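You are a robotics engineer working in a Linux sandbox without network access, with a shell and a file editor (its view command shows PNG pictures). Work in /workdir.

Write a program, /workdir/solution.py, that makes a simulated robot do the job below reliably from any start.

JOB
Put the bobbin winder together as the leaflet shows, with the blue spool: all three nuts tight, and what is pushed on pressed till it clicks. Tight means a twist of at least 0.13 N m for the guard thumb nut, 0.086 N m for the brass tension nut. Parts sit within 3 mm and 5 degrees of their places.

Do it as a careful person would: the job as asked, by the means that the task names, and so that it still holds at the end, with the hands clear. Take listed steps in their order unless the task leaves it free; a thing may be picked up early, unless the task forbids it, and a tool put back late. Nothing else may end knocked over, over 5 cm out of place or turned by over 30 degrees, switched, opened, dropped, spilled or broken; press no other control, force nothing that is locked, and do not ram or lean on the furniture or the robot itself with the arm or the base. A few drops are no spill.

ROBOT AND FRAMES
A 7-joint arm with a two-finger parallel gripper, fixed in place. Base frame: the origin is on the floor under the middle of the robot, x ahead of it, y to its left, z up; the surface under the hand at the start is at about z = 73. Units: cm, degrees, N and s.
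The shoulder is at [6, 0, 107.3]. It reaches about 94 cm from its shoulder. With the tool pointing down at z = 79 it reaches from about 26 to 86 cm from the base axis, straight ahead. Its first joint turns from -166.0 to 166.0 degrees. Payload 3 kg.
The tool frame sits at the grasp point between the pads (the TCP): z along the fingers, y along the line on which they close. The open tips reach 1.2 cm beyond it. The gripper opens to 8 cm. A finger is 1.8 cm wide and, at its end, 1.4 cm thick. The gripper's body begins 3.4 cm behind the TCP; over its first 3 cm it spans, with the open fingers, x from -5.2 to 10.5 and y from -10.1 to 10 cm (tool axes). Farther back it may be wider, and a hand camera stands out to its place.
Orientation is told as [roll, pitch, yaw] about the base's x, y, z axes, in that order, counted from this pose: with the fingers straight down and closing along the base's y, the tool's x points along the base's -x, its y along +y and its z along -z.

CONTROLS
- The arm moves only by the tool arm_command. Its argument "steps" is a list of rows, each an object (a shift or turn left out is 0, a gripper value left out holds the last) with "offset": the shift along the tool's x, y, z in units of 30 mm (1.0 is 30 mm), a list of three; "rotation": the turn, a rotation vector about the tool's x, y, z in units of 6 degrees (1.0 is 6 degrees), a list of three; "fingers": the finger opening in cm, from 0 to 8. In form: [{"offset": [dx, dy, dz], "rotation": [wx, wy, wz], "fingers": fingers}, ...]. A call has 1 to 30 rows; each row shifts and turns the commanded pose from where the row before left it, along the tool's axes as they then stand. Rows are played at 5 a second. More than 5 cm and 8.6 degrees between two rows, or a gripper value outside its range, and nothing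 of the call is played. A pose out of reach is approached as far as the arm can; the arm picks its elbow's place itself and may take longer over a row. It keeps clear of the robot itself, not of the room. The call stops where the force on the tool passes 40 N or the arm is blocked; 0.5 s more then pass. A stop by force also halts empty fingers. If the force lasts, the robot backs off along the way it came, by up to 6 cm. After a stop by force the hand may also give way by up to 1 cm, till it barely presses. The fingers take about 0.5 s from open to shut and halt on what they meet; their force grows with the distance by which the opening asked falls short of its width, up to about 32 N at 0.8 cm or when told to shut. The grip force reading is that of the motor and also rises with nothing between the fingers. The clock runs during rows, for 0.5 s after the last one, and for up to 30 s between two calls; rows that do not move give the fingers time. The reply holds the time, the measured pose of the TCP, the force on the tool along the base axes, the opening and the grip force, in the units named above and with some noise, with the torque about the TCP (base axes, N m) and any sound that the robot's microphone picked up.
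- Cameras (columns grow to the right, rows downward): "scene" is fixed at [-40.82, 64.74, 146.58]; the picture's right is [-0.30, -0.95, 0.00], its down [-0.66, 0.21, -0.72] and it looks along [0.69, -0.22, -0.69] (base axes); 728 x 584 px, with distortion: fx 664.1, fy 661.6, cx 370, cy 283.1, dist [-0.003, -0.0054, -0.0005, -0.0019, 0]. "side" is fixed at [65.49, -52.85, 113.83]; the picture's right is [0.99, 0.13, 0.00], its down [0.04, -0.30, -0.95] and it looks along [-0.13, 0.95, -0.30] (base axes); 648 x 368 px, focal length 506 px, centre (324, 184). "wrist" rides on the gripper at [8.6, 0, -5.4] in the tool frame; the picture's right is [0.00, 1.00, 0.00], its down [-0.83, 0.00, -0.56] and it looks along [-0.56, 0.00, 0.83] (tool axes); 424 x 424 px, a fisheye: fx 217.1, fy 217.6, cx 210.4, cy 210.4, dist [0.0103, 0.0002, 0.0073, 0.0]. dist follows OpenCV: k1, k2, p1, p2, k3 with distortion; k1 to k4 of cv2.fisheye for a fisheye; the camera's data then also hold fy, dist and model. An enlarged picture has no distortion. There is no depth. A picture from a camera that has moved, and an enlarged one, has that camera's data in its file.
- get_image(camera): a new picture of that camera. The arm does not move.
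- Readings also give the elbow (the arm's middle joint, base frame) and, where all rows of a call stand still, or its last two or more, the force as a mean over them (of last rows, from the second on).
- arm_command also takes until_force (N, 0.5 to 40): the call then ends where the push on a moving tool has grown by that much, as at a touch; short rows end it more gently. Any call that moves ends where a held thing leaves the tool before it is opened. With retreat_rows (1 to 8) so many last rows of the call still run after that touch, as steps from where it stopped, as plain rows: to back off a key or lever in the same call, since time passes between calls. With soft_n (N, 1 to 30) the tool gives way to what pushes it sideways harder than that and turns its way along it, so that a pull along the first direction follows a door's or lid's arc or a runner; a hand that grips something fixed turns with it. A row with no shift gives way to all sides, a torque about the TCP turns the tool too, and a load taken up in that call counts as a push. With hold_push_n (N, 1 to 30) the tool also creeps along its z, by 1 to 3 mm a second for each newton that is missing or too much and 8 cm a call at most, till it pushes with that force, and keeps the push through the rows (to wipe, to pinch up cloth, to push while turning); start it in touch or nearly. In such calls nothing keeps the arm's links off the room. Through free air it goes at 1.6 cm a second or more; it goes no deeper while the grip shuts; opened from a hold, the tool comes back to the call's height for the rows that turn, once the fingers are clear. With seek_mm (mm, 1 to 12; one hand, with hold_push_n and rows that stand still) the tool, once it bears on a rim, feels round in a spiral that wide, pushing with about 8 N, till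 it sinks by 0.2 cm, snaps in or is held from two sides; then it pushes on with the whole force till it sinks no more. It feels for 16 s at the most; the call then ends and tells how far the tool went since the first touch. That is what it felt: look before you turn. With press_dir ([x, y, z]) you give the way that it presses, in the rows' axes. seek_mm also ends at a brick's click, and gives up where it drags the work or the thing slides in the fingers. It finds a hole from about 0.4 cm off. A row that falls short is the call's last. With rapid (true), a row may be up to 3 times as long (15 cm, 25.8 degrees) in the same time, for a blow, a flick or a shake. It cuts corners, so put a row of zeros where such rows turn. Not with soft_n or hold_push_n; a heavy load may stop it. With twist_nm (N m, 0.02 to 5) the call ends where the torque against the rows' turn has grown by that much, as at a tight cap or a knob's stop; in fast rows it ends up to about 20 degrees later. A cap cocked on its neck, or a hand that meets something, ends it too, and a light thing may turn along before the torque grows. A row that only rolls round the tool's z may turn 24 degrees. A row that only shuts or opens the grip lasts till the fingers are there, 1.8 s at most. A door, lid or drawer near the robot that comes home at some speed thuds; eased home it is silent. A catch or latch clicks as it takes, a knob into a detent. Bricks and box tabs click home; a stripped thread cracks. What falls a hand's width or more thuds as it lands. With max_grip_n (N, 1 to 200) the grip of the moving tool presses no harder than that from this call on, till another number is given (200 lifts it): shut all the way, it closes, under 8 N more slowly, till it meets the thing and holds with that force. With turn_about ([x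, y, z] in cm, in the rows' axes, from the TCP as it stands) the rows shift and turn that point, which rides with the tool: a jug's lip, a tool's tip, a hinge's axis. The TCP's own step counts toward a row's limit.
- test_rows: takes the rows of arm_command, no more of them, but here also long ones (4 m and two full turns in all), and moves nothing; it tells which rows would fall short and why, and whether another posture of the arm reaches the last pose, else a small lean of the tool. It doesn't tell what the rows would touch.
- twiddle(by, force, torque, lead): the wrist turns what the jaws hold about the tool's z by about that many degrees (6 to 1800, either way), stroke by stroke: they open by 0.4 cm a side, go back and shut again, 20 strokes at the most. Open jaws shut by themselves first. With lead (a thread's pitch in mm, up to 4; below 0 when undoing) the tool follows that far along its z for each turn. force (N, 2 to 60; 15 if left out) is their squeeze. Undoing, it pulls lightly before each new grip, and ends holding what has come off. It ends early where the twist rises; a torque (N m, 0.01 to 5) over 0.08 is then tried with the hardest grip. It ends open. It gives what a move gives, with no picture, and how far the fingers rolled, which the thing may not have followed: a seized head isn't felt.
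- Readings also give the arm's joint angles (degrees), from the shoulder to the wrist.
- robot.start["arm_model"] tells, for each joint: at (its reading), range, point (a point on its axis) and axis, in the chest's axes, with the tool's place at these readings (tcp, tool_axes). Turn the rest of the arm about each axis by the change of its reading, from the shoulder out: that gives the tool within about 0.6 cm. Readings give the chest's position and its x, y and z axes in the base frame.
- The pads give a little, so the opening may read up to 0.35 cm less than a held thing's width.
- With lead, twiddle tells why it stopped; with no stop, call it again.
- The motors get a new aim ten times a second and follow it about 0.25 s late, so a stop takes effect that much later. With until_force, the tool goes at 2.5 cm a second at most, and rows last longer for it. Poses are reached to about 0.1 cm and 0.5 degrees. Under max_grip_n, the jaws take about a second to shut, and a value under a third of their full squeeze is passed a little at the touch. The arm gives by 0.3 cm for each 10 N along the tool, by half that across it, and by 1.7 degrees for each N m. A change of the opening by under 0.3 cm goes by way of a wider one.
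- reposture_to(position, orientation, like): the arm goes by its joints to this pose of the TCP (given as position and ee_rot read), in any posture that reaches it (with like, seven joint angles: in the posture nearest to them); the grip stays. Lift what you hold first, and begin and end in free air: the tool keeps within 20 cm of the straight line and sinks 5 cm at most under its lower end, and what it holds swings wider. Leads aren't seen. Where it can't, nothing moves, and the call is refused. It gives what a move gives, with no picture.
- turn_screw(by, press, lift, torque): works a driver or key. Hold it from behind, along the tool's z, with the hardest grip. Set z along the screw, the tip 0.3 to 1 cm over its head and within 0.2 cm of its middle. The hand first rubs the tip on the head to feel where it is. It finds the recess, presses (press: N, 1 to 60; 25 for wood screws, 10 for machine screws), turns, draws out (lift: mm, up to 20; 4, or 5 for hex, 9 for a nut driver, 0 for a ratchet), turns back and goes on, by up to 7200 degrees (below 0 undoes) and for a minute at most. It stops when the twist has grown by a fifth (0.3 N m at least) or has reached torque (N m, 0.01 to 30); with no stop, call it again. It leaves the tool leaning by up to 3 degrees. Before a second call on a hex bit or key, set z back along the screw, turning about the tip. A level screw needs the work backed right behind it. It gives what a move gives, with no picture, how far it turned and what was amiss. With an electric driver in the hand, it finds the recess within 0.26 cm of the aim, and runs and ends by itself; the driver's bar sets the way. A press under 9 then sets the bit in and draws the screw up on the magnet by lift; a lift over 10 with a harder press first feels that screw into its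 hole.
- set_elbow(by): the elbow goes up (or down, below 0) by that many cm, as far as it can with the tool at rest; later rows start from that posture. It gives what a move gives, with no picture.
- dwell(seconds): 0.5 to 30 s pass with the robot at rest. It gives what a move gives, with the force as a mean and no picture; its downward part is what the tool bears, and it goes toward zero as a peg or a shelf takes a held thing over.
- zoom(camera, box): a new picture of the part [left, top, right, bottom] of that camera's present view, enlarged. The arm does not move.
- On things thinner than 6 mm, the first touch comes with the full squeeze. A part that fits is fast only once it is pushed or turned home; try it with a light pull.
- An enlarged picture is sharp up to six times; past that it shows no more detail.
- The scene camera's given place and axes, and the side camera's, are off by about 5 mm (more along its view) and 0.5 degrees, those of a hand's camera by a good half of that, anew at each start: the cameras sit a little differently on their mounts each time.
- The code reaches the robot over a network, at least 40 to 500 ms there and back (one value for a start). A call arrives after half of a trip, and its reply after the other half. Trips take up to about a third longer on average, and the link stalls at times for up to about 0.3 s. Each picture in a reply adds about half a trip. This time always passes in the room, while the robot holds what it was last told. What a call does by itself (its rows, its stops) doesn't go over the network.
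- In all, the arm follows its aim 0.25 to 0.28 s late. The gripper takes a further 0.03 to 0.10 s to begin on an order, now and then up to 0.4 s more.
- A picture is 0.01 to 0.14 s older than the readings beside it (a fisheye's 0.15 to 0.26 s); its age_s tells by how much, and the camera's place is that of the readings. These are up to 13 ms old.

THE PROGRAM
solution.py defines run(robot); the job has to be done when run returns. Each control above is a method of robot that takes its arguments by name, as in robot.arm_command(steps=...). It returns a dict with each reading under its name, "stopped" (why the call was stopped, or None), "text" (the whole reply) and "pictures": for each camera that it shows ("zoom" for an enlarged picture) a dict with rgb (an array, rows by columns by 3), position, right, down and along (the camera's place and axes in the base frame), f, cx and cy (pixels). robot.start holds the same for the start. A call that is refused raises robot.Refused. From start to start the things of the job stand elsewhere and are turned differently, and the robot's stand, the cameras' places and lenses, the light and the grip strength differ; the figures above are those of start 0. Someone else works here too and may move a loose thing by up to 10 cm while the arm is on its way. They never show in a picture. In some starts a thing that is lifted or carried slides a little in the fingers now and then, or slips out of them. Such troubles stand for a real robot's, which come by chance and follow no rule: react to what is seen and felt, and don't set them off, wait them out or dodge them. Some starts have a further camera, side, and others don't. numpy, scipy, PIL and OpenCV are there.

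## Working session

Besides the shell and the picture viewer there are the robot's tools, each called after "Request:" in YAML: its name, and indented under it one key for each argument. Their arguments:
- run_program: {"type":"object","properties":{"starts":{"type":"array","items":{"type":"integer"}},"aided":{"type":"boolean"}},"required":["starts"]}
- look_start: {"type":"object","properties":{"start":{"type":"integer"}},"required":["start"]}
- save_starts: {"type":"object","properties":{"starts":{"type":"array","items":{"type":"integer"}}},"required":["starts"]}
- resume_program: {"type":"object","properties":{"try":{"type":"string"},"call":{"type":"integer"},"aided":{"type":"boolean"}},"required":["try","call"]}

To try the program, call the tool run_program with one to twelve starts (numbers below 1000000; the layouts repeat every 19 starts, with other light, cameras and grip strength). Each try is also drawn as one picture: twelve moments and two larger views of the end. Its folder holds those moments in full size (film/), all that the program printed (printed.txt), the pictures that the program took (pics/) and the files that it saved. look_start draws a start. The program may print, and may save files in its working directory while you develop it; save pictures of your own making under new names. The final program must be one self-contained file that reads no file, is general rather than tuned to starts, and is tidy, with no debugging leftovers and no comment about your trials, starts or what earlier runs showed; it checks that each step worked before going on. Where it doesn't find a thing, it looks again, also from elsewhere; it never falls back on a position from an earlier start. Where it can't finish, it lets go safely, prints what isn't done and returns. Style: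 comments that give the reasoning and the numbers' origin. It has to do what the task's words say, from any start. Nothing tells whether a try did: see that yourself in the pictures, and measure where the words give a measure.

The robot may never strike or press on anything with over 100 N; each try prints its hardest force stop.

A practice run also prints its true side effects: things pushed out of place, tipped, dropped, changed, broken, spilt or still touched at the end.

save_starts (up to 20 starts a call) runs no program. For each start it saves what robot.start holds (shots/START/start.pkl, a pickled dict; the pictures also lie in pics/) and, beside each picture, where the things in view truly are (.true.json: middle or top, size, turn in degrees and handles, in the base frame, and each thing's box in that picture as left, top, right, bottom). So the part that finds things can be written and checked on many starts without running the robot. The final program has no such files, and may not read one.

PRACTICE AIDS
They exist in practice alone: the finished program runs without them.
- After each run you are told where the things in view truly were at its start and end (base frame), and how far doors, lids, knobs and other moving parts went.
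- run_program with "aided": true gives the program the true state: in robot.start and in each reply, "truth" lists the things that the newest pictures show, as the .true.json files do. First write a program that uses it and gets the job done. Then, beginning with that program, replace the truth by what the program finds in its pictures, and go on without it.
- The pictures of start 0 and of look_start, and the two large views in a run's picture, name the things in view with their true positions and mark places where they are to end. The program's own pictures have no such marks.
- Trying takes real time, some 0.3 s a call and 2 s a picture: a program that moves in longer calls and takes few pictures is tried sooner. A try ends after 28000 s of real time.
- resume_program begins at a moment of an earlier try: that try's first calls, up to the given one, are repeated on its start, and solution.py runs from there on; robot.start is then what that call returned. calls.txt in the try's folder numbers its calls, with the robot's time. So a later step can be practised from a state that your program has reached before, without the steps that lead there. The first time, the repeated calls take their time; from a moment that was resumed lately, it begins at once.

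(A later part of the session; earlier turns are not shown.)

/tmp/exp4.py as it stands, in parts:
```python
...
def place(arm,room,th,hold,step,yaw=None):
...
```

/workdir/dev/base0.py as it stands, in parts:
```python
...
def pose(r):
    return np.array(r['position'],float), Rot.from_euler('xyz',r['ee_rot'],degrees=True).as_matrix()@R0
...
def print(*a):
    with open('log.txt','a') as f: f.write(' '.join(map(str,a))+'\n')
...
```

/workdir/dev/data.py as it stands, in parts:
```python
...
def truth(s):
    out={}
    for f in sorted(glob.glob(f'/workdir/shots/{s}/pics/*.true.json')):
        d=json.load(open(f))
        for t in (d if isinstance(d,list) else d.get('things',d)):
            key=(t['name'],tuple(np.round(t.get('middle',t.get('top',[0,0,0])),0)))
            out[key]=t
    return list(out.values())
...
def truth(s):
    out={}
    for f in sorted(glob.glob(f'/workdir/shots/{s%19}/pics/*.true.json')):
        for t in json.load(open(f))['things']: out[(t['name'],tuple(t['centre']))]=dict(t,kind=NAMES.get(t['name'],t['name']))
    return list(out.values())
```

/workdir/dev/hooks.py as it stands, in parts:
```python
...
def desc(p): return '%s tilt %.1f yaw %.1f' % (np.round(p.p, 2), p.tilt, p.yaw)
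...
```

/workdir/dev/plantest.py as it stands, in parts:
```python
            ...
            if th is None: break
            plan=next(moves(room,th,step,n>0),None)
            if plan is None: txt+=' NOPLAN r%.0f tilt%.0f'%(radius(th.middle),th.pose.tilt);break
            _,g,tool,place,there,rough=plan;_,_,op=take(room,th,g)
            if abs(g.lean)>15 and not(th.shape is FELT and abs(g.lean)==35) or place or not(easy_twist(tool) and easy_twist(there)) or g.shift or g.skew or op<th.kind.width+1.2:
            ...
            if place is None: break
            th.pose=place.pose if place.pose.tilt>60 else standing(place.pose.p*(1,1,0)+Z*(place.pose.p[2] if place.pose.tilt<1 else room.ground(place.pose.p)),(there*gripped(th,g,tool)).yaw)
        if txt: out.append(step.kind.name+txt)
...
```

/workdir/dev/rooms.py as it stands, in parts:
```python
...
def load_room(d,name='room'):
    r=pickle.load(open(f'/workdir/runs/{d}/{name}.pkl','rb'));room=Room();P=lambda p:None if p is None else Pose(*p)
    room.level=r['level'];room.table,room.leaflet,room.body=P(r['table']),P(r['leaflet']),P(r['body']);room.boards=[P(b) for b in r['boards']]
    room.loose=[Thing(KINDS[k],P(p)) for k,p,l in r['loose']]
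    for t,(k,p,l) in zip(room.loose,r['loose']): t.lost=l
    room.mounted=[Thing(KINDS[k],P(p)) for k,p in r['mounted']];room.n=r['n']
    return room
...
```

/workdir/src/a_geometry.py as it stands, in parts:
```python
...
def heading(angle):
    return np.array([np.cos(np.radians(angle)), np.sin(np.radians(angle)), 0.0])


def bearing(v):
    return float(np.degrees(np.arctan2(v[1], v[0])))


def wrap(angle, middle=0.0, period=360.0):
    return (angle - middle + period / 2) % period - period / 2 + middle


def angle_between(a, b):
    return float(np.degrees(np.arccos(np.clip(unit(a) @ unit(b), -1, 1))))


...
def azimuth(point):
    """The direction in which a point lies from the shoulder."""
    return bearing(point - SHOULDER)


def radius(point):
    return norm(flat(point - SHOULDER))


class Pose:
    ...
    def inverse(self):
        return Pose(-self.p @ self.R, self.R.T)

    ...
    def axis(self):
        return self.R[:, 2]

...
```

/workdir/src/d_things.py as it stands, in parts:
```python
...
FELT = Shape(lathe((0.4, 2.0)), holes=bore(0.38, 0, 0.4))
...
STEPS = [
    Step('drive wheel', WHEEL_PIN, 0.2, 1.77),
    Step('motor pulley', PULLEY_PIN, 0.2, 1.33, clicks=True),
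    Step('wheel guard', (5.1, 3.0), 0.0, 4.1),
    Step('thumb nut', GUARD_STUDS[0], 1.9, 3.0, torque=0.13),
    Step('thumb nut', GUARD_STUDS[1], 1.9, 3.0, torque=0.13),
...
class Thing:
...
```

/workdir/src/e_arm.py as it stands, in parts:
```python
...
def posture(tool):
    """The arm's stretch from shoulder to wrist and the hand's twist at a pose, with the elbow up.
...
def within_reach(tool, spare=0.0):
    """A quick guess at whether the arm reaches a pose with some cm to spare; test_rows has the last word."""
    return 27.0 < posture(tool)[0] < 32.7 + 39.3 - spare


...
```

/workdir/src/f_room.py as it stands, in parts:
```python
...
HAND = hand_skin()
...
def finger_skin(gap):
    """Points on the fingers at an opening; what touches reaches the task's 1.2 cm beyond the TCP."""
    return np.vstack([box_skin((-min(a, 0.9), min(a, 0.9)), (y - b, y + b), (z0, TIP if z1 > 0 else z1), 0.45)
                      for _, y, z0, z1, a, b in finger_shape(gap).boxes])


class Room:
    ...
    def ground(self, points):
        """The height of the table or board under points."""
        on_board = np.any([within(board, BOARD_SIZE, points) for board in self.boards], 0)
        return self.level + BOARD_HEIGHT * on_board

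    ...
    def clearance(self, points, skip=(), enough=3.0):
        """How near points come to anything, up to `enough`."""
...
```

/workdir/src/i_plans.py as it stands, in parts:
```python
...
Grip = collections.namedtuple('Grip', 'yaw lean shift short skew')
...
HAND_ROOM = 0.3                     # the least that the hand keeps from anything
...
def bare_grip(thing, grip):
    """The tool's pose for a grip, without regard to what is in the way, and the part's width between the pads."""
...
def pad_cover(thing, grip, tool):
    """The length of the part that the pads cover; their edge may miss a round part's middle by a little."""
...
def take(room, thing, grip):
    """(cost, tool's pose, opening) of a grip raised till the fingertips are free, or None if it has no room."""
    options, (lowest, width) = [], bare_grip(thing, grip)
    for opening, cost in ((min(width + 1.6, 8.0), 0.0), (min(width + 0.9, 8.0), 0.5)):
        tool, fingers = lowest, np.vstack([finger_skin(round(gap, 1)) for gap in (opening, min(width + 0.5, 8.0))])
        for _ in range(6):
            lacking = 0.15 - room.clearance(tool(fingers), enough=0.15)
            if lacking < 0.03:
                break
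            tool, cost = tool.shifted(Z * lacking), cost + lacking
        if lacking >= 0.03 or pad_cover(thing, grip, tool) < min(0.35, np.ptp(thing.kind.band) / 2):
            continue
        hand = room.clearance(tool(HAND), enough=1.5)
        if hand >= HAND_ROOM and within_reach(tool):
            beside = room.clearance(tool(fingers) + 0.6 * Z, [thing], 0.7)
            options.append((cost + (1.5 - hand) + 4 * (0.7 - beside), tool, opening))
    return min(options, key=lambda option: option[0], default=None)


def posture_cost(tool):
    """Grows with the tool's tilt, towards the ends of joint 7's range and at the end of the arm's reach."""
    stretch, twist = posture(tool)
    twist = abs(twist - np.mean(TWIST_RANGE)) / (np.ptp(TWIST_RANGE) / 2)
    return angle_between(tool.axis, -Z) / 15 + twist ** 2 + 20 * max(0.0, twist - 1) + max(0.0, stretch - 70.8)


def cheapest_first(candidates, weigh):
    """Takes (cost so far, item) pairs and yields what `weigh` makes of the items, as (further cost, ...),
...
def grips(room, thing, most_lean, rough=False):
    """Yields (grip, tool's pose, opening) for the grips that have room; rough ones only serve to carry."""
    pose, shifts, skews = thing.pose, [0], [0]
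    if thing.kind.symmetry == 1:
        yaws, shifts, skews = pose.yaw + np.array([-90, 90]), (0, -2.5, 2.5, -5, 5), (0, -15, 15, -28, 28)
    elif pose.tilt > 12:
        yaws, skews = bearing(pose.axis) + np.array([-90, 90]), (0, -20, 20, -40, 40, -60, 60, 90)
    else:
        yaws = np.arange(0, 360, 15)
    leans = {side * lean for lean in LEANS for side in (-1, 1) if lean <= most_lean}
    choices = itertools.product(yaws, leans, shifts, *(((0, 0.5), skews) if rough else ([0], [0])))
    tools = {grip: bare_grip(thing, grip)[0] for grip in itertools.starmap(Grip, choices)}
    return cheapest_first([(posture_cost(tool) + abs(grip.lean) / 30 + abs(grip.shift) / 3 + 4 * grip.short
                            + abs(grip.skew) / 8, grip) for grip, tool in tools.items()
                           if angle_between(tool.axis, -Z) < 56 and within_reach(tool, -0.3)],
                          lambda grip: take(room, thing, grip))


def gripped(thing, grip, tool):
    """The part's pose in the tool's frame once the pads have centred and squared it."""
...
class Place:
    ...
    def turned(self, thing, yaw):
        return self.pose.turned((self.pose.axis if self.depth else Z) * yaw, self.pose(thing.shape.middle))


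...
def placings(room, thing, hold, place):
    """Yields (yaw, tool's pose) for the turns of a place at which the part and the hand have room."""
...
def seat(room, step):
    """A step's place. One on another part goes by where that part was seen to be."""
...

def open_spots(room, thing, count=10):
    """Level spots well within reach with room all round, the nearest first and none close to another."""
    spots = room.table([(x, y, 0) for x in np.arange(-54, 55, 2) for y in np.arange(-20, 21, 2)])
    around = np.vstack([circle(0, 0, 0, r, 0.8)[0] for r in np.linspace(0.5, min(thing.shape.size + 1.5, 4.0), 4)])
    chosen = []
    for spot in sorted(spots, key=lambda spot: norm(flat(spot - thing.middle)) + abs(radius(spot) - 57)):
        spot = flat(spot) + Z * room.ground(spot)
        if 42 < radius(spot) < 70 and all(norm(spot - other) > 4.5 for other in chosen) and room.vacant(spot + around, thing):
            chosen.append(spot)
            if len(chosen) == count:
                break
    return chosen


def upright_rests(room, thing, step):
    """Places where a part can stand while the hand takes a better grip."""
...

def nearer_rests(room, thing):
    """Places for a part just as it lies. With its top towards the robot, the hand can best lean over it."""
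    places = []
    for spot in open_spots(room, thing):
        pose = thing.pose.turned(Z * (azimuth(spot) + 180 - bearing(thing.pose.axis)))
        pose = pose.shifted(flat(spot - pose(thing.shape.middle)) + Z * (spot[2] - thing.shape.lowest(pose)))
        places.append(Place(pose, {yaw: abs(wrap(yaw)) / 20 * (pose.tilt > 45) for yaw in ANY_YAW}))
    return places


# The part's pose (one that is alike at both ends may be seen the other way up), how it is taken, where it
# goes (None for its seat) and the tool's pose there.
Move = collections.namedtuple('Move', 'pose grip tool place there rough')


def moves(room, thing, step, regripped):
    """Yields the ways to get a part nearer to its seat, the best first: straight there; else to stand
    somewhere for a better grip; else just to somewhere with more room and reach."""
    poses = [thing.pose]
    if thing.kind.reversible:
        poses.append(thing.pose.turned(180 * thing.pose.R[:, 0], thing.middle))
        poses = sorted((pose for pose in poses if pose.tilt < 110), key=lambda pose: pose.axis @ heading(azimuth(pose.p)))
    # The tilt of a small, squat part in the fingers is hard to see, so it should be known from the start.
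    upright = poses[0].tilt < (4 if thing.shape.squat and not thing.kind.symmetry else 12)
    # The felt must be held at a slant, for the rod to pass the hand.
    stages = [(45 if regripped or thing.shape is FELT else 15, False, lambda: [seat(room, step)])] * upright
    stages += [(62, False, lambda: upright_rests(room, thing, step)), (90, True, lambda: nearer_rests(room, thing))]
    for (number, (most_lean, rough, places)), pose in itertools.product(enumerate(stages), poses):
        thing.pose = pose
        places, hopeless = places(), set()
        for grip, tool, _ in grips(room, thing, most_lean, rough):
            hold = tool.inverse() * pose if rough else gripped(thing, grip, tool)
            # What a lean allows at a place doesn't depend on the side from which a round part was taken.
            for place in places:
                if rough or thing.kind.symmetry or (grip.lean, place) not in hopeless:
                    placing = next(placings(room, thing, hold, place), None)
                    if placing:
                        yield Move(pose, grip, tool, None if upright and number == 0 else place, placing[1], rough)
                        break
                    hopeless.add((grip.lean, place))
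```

View /workdir/runs/002_start0/leaf.png

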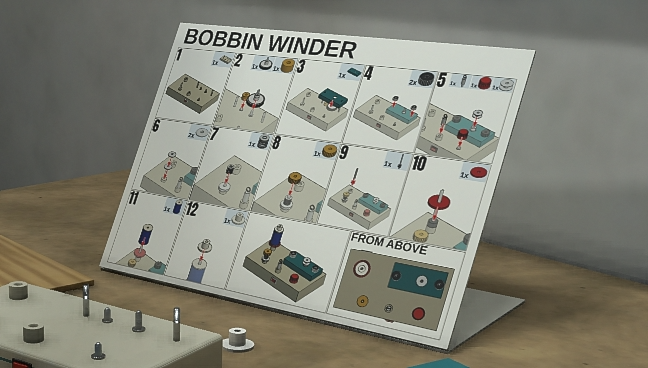

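```bash
cd /workdir && python3 - <<'E'
import re
p='src/i_plans.py';s=open(p).read()
s=s.replace("if hand >= HAND_ROOM and within_reach(tool):","if hand >= HAND_ROOM and within_reach(tool, -0.2):")
s=s.replace("""    return cheapest_first([(posture_cost(tool) + abs(grip.lean) / 30 + abs(grip.shift) / 3 + 4 * grip.short
""","""    return cheapest_first([(posture_cost(tool) + abs(grip.lean) / 30 * (not rough) + abs(grip.shift) / 3 + 4 * grip.short
""")
open(p,'w').write(s)
E
cat > /tmp/p.py <<'E'
exec(open('/workdir/dev/rooms.py').read())
for s in (8,11,7):
    room=load_room('rooms',str(s))
    for step in STEPS[:5]:
        th=next(t for t in room.loose if t.kind is step.kind);room.loose.remove(th);room.mounted.append(Thing(step.kind,step.seat))
    step=STEPS[5];th=next(t for t in room.loose if t.kind is step.kind)
    print(s,'post r',radius(th.middle),'tilt',th.pose.tilt,'dir',wrap(bearing(th.pose.axis)-azimuth(th.middle)),'body r',radius(room.body.p),'twist',wrap(room.body.yaw-azimuth(room.body.p)))
    for n in range(2):
        print(' rests',[(round(radius(p.pose.p))) for p in upright_rests(room,th,step)])
        for g,tool,op in grips(room,th,62):
            hold=gripped(th,g,tool)
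            print('  grip',round(g.yaw),g.lean,'tilt %.0f'%angle_between(tool.axis,-Z),np.round(posture(tool)),[len(list(placings(room,th,hold,p))) for p in upright_rests(room,th,step)])
        m=next(moves(room,th,step,n>0),None)
        print(' move',m.grip,m.place and desc(m.place.pose) if 0 else m.place and radius(m.place.pose.p),m.rough)
        th.pose=m.there*(m.tool.inverse()*m.pose)
        print(' now r',radius(th.middle),'tilt',th.pose.tilt,'dir',wrap(bearing(th.pose.axis)-azimuth(th.middle)))
        if not m.rough: break
E
python3 /tmp/p.py
```

```text
8 post r 58.14370129257339 tilt 89.99999999999999 dir 59.83631670912433 body r 56.13532160008088 twist 174.7986267338503
 rests [56, 68]
 move Grip(yaw=np.float64(182.40576047122698), lean=90, shift=0, short=0, skew=0) 59.36369305762301 True
 now r 57.00411103467543 tilt 89.99999999999999 dir 165.0
 rests [56, 68]
 move Grip(yaw=np.float64(-251.99719158527324), lean=-90, shift=0, short=0, skew=0) 59.36369305762301 True
 now r 57.00411103467544 tilt 89.99999999999999 dir 165.0
11 post r 85.52479172731144 tilt 90.0 dir -65.4600268838081 body r 69.72579880209575 twist 81.53257987651136
 rests [74]
 move Grip(yaw=np.float64(33.41856382701943), lean=25, shift=0, short=0.5, skew=60) 60.23602115287404 True
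 now r 57.87643912992647 tilt 90.0 dir 135.0
 rests [74]
 move Grip(yaw=np.float64(247.7222443375881), lean=90, shift=0, short=0, skew=0) 60.23602115287403 True
 now r 57.87643912992646 tilt 90.00000000000001 dir -180.0
7 post r 62.1003220603565 tilt 90.0 dir 143.13993557398476 body r 51.000719986733245 twist -19.303418104093055
 rests [50, 70]
 move Grip(yaw=np.float64(89.82530638756728), lean=-90, shift=0, short=0, skew=0) 59.55561984526404 True
 now r 57.19603782231647 tilt 90.0 dir -180.0
 rests [50, 70]
  grip -237 -62 tilt 28 [43. -0.] [6, 10]
  grip -57 62 tilt 28 [ 43. 180.] [0, 0]
 move Grip(yaw=np.float64(-237.26620124094867), lean=-62, shift=0, short=0, skew=0) 50.179406815853326 False
 now r 50.17940619182531 tilt 3.197949347573169e-05 dir 118.27536231848296
```

```bash
cd /workdir && cat > /tmp/p.py <<'E'
exec(open('/workdir/dev/rooms.py').read())
for s in (8,11):
    room=load_room('rooms',str(s))
    for step in STEPS[:5]:
        th=next(t for t in room.loose if t.kind is step.kind);room.loose.remove(th);room.mounted.append(Thing(step.kind,step.seat))
    step=STEPS[5];th=next(t for t in room.loose if t.kind is step.kind)
    for n in range(2):
        for sg in (-90,90):
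          for lean in (-70,-62,-53,-45,45,53,62,70):
            g=Grip(bearing(th.pose.axis)+sg,lean,0,0,0);tool,w=bare_grip(th,g)
            if tool.axis[2]>-.3: continue
            f=finger_skin(2.8)
            print('  ',sg,lean,'tilt %.0f'%angle_between(tool.axis,-Z),np.round(posture(tool)),'fing %.2f'%room.clearance(tool(f)),'hand %.2f'%room.clearance(tool(HAND)),'cover %.2f'%pad_cover(th,g,tool), take(room,th,g) is not None)
        m=next(moves(room,th,step,n>0),None)
        th.pose=m.there*(m.tool.inverse()*m.pose)
        print(' now r',radius(th.middle),th.middle,room.ground(th.middle),'tilt',th.pose.tilt,'dir',wrap(bearing(th.pose.axis)-azimuth(th.middle)))
E
python3 /tmp/p.py
```

```text
   -90 -70 tilt 20 [ 55. 219.] fing -0.33 hand -0.60 cover 1.74 False
   -90 -62 tilt 28 [ 57. 215.] fing -0.33 hand -1.54 cover 1.86 False
   -90 -53 tilt 37 [ 59. 212.] fing -0.38 hand -0.21 cover 2.02 False
   -90 -45 tilt 45 [ 61. 210.] fing -0.39 hand -1.70 cover 2.14 False
   90 45 tilt 45 [61. 30.] fing -0.39 hand -1.09 cover 2.14 False
   90 53 tilt 37 [59. 32.] fing -0.38 hand -0.56 cover 2.02 False
   90 62 tilt 28 [57. 35.] fing -0.33 hand -0.31 cover 1.86 False
   90 70 tilt 20 [55. 39.] fing -0.33 hand 0.05 cover 1.74 True
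 now r 57.00411103467543 [53.806 31.049 74.185] 73.58548947513636 tilt 89.99999999999999 dir 165.0
   -90 -70 tilt 20 [ 45. -20.] fing -0.33 hand -0.40 cover 1.74 False
   -90 -62 tilt 28 [ 45. -64.] fing -0.33 hand -0.40 cover 1.86 False
   -90 -53 tilt 37 [ 51. 215.] fing -0.38 hand -0.97 cover 2.02 False
   -90 -45 tilt 45 [ 49. 197.] fing -0.39 hand -1.69 cover 2.14 False
   90 45 tilt 45 [49. 17.] fing -0.39 hand -1.51 cover 2.14 False
   90 53 tilt 37 [51. 35.] fing -0.38 hand -0.97 cover 2.02 False
   90 62 tilt 28 [ 45. 116.] fing -0.33 hand -0.40 cover 1.86 False
   90 70 tilt 20 [ 45. 160.] fing -0.33 hand -0.40 cover 1.74 False
 now r 57.00411103467544 [53.806 31.049 74.185] 73.58548947513636 tilt 89.99999999999999 dir 165.0
   -90 -70 tilt 20 [ 81. 123.] fing -0.33 hand 2.44 cover 1.74 False
   -90 -62 tilt 28 [ 83. 126.] fing -0.32 hand 1.50 cover 1.86 False
   -90 -53 tilt 37 [ 84. 127.] fing -0.38 hand -0.21 cover 2.02 False
   -90 -45 tilt 45 [ 86. 129.] fing -0.39 hand -1.70 cover 2.14 False
   90 45 tilt 45 [ 86. -51.] fing -0.39 hand 1.06 cover 2.14 False
   90 53 tilt 37 [ 84. -53.] fing -0.38 hand 2.01 cover 2.02 False
   90 62 tilt 28 [ 83. -54.] fing -0.32 hand 2.20 cover 1.86 False
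   90 70 tilt 20 [ 81. -57.] fing -0.33 hand 2.44 cover 1.74 False
 now r 57.87643912992647 [59.385 22.356 73.61 ] 73.0170398106073 tilt 90.0 dir 135.0
   -90 -70 tilt 20 [ 47. -72.] fing -0.63 hand -0.76 cover 1.74 False
   -90 -62 tilt 28 [ 48. -99.] fing -0.69 hand -1.21 cover 1.86 False
   -90 -53 tilt 37 [  49. -127.] fing -0.73 hand -1.13 cover 2.02 False
   -90 -45 tilt 45 [ 49. 217.] fing -0.73 hand -2.50 cover 2.14 False
   90 45 tilt 45 [49. 37.] fing -0.73 hand -1.42 cover 2.14 False
   90 53 tilt 37 [49. 53.] fing -0.73 hand -1.13 cover 2.02 False
   90 62 tilt 28 [48. 81.] fing -0.69 hand -1.21 cover 1.86 False
   90 70 tilt 20 [ 47. 108.] fing -0.63 hand -0.76 cover 1.74 False
 now r 57.87643912992646 [59.385 22.356 73.61 ] 73.0170398106073 tilt 90.00000000000001 dir -180.0
```

```bash
cd /workdir && python3 - <<'E'
def sub(p,a,b,n=1):
    s=open(p).read();assert s.count(a)>=1,(p,a);open(p,'w').write(s.replace(a,b) if n==0 else s.replace(a,b,n))
# ---- planner
s=open('src/i_plans.py').read()
i=s.index("# The part's pose (one that is alike")
s=s[:i]+'''# The part's pose (one that is alike at both ends may be seen the other way up), how it is taken, where it
# goes (None for its seat) and the tool's pose there.
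Move = collections.namedtuple('Move', 'pose grip tool place there rough')


@contextlib.contextmanager
def supposing(thing, pose):
    """Plans as if a thing were elsewhere."""
    known, thing.pose = thing.pose, pose
    try:
        yield
    finally:
        thing.pose = known


def best_move(room, thing, step, regripped, approve, last_stage=2):
    """The best approved way to get a part nearer to its seat, or None: straight there; else to stand
    somewhere for a better grip; else just to somewhere from where one of these will work."""
    poses = [thing.pose]
    if thing.kind.reversible:
        poses.append(thing.pose.turned(180 * thing.pose.R[:, 0], thing.middle))
        poses = sorted((pose for pose in poses if pose.tilt < 110), key=lambda pose: pose.axis @ heading(azimuth(pose.p)))
    # The tilt of a small, squat part in the fingers is hard to see, so it should be known from the start.
    upright = poses[0].tilt < (4 if thing.shape.squat and not thing.kind.symmetry else 12)

    @functools.cache
    def leads_on(place, yaw):
        with supposing(thing, place.turned(thing, yaw)):
            return best_move(room, thing, step, True, lambda move: True, 1) is not None

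    for stage, pose in itertools.product(range(not upright, last_stage + 1), poses):
        # The felt must be held at a slant, for the rod to pass the hand.
        most_lean, rough = (45 if regripped or thing.shape is FELT else 15, 62, 90)[stage], stage == 2
        with supposing(thing, pose):
            places, hopeless = None, set()
            for grip, tool, _ in grips(room, thing, most_lean, rough):
                places = places or (seats, upright_rests, nearer_rests)[stage](room, thing, step)
                hold = tool.inverse() * pose if rough else gripped(thing, grip, tool)
                for place in places:
                    # What a lean allows at a place doesn't depend on the side from which a round part was taken.
                    if (grip.lean, place) in hopeless and not rough and not thing.kind.symmetry:
                        continue
                    there = next((there for yaw, there in itertools.islice(placings(room, thing, hold, place), 4)
                                  if not rough or leads_on(place, yaw)), None)
                    move = Move(pose, grip, tool, place if stage else None, there, rough)
                    if there is None:
                        hopeless.add((grip.lean, place))
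                    elif approve(move):
                        return move
    return None


'''
s=s.replace('''def open_spots(room''','''def seats(room, thing, step):
    return [seat(room, step)]


def open_spots(room''')
s=s.replace("def nearer_rests(room, thing):","def nearer_rests(room, thing, step):")
s=s.replace("abs(radius(spot) - 57)","abs(radius(spot) - 60)").replace("42 < radius(spot) < 70","45 < radius(spot) < 72")
open('src/i_plans.py','w').write(s)
sub('dev/plantest.py','plan=next(moves(room,th,step,n>0),None)','plan=best_move(room,th,step,n>0,lambda m:True)')
sub('dev/plantest.py','_,g,tool,place,there,rough=plan;','th.pose,g,tool,place,there,rough=plan;')
sub('dev/plantest.py','th.pose=place.pose if place.pose.tilt>60 else','th.pose=there*tool.inverse()*th.pose if rough else')
E
python3 dev/plantest.py 0 1 2 3 4 5 6 7 8 9 10 11 12 13 14 15 16 17 18 2>&1 | cut -c1-400
python3 - <<'E'
exec(open('/workdir/dev/data.py').read())
print([ (s,[t['tilt'] for t in truth(s) if t['kind'] in('spool pin','tension disc','felt pad')]) for s in range(19)])
E
```

```text
0 2s seats r<=67 wheel guard [r81 t0 L0 sh2.5]; brass nut [r63 t33 L-35 ->rest t0]; blue spool [r60 t90 L45 ->rest t0]
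1 3s seats r<=63 bobbin [r43 t27 L-25 ->rest t0]; blue spool [r61 t90 L45 ->rest t0 TW 32 221]
2 2s seats r<=54 drive wheel [r70 t11 L0 ->rest t0]; guide post [r67 t90 L-62 ->rest t0]
3 1s seats r<=63 
4 2s seats r<=63 drive wheel [r89 t0 L-45 ->rest t0]; guide post [r72 t90 L-62 ->rest t0]; bobbin [r85 t25 L-53 ->rest t0 TW 223 -9]
5 2s seats r<=64 wheel guard [r56 t0 L0 TW 12 -115]; guide post [r57 t90 L62 narrow ->rest t0]; spring [r87 t0 L25 ->rest t0]; spool cap [r71 t19 L-45 ->rest t0]
6 2s seats r<=68 wheel guard [r83 t5 L15 sh-5.0 TW 61 -109]; guide post [r70 t90 L62 ->rest t0]
7 3s seats r<=62 guide post [r62 t90 L-90 ->rest t90] [r57 t90 L-62 ->rest t0]; spring [r87 t0 L-35 ->rest t0]; blue spool [r78 t90 L-62 ->rest t0]
8 2s seats r<=64 guide post [r58 t90 L90 ->rest t90] [r59 t90 L62 ->rest t0 TW 104 207]
9 2s seats r<=72 guide post [r85 t90 L-62 ->rest t0]
10 2s seats r<=60 guide post [r61 t90 L62 ->rest t0 TW 43 203]; spool cap [r53 t28 L-25 ->rest t0]
11 5s seats r<=75 wheel guard [r87 t0 L-35 sh-5.0 sk-15 ->rest t0]; guide post [r86 t90 L25 sk60 short ->rest t90 TW -9 -106] [r71 t90 L-53 ->rest t0]; bobbin [r88 t0 L-35 ->rest t0]; spool cap [r81 t23 L35 ->rest t0]
12 2s seats r<=57 guide post [r62 t90 L62 ->rest t0 TW 44 204]
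13 1s seats r<=64 guide post [r50 t90 L62 ->rest t0]
14 2s seats r<=70 thumb nut [r85 t41 L70 ->rest t41] [r66 t41 L35 ->rest t0 TW 13 -110]
15 2s seats r<=75 speed knob [r62 t25 L-25 ->rest t0]; bobbin [r73 t27 L25 ->rest t0]; brass nut [r85 t0 L25 narrow ->rest t0]
16 2s seats r<=60 wheel guard [r59 t0 L0 TW -5 -107]; guide post [r45 t90 L62 ->rest t0]
17 2s seats r<=77 guide post [r74 t90 L-62 ->rest t0]
18 2s seats r<=64 thumb nut [r66 t21 L15 ->rest t0]; guide post [r56 t90 L62 ->rest t0]
[(0, [0, 0, 0, 0]), (1, [0, 0, 0, 0]), (2, [0, 0, 0, 0]), (3, [0, 0, 0, 0]), (4, [0, 0, 0, 0]), (5, [0, 0, 0, 0]), (6, [0, 0, 0, 0]), (7, [0, 0, 0, 0]), (8, [0, 0, 0, 0]), (9, [0, 0, 0, 0]), (10, [0, 0, 0, 0]), (11, [0, 0, 0, 0]), (12, [0, 0, 0, 0]), (13, [0, 0, 0, 0]), (14, [0, 0, 0, 0]), (15, [0, 0, 0, 0]), (16, [0, 0, 0, 0]), (17, [0, 0, 0, 0]), (18, [0, 0, 0, 0])]
```

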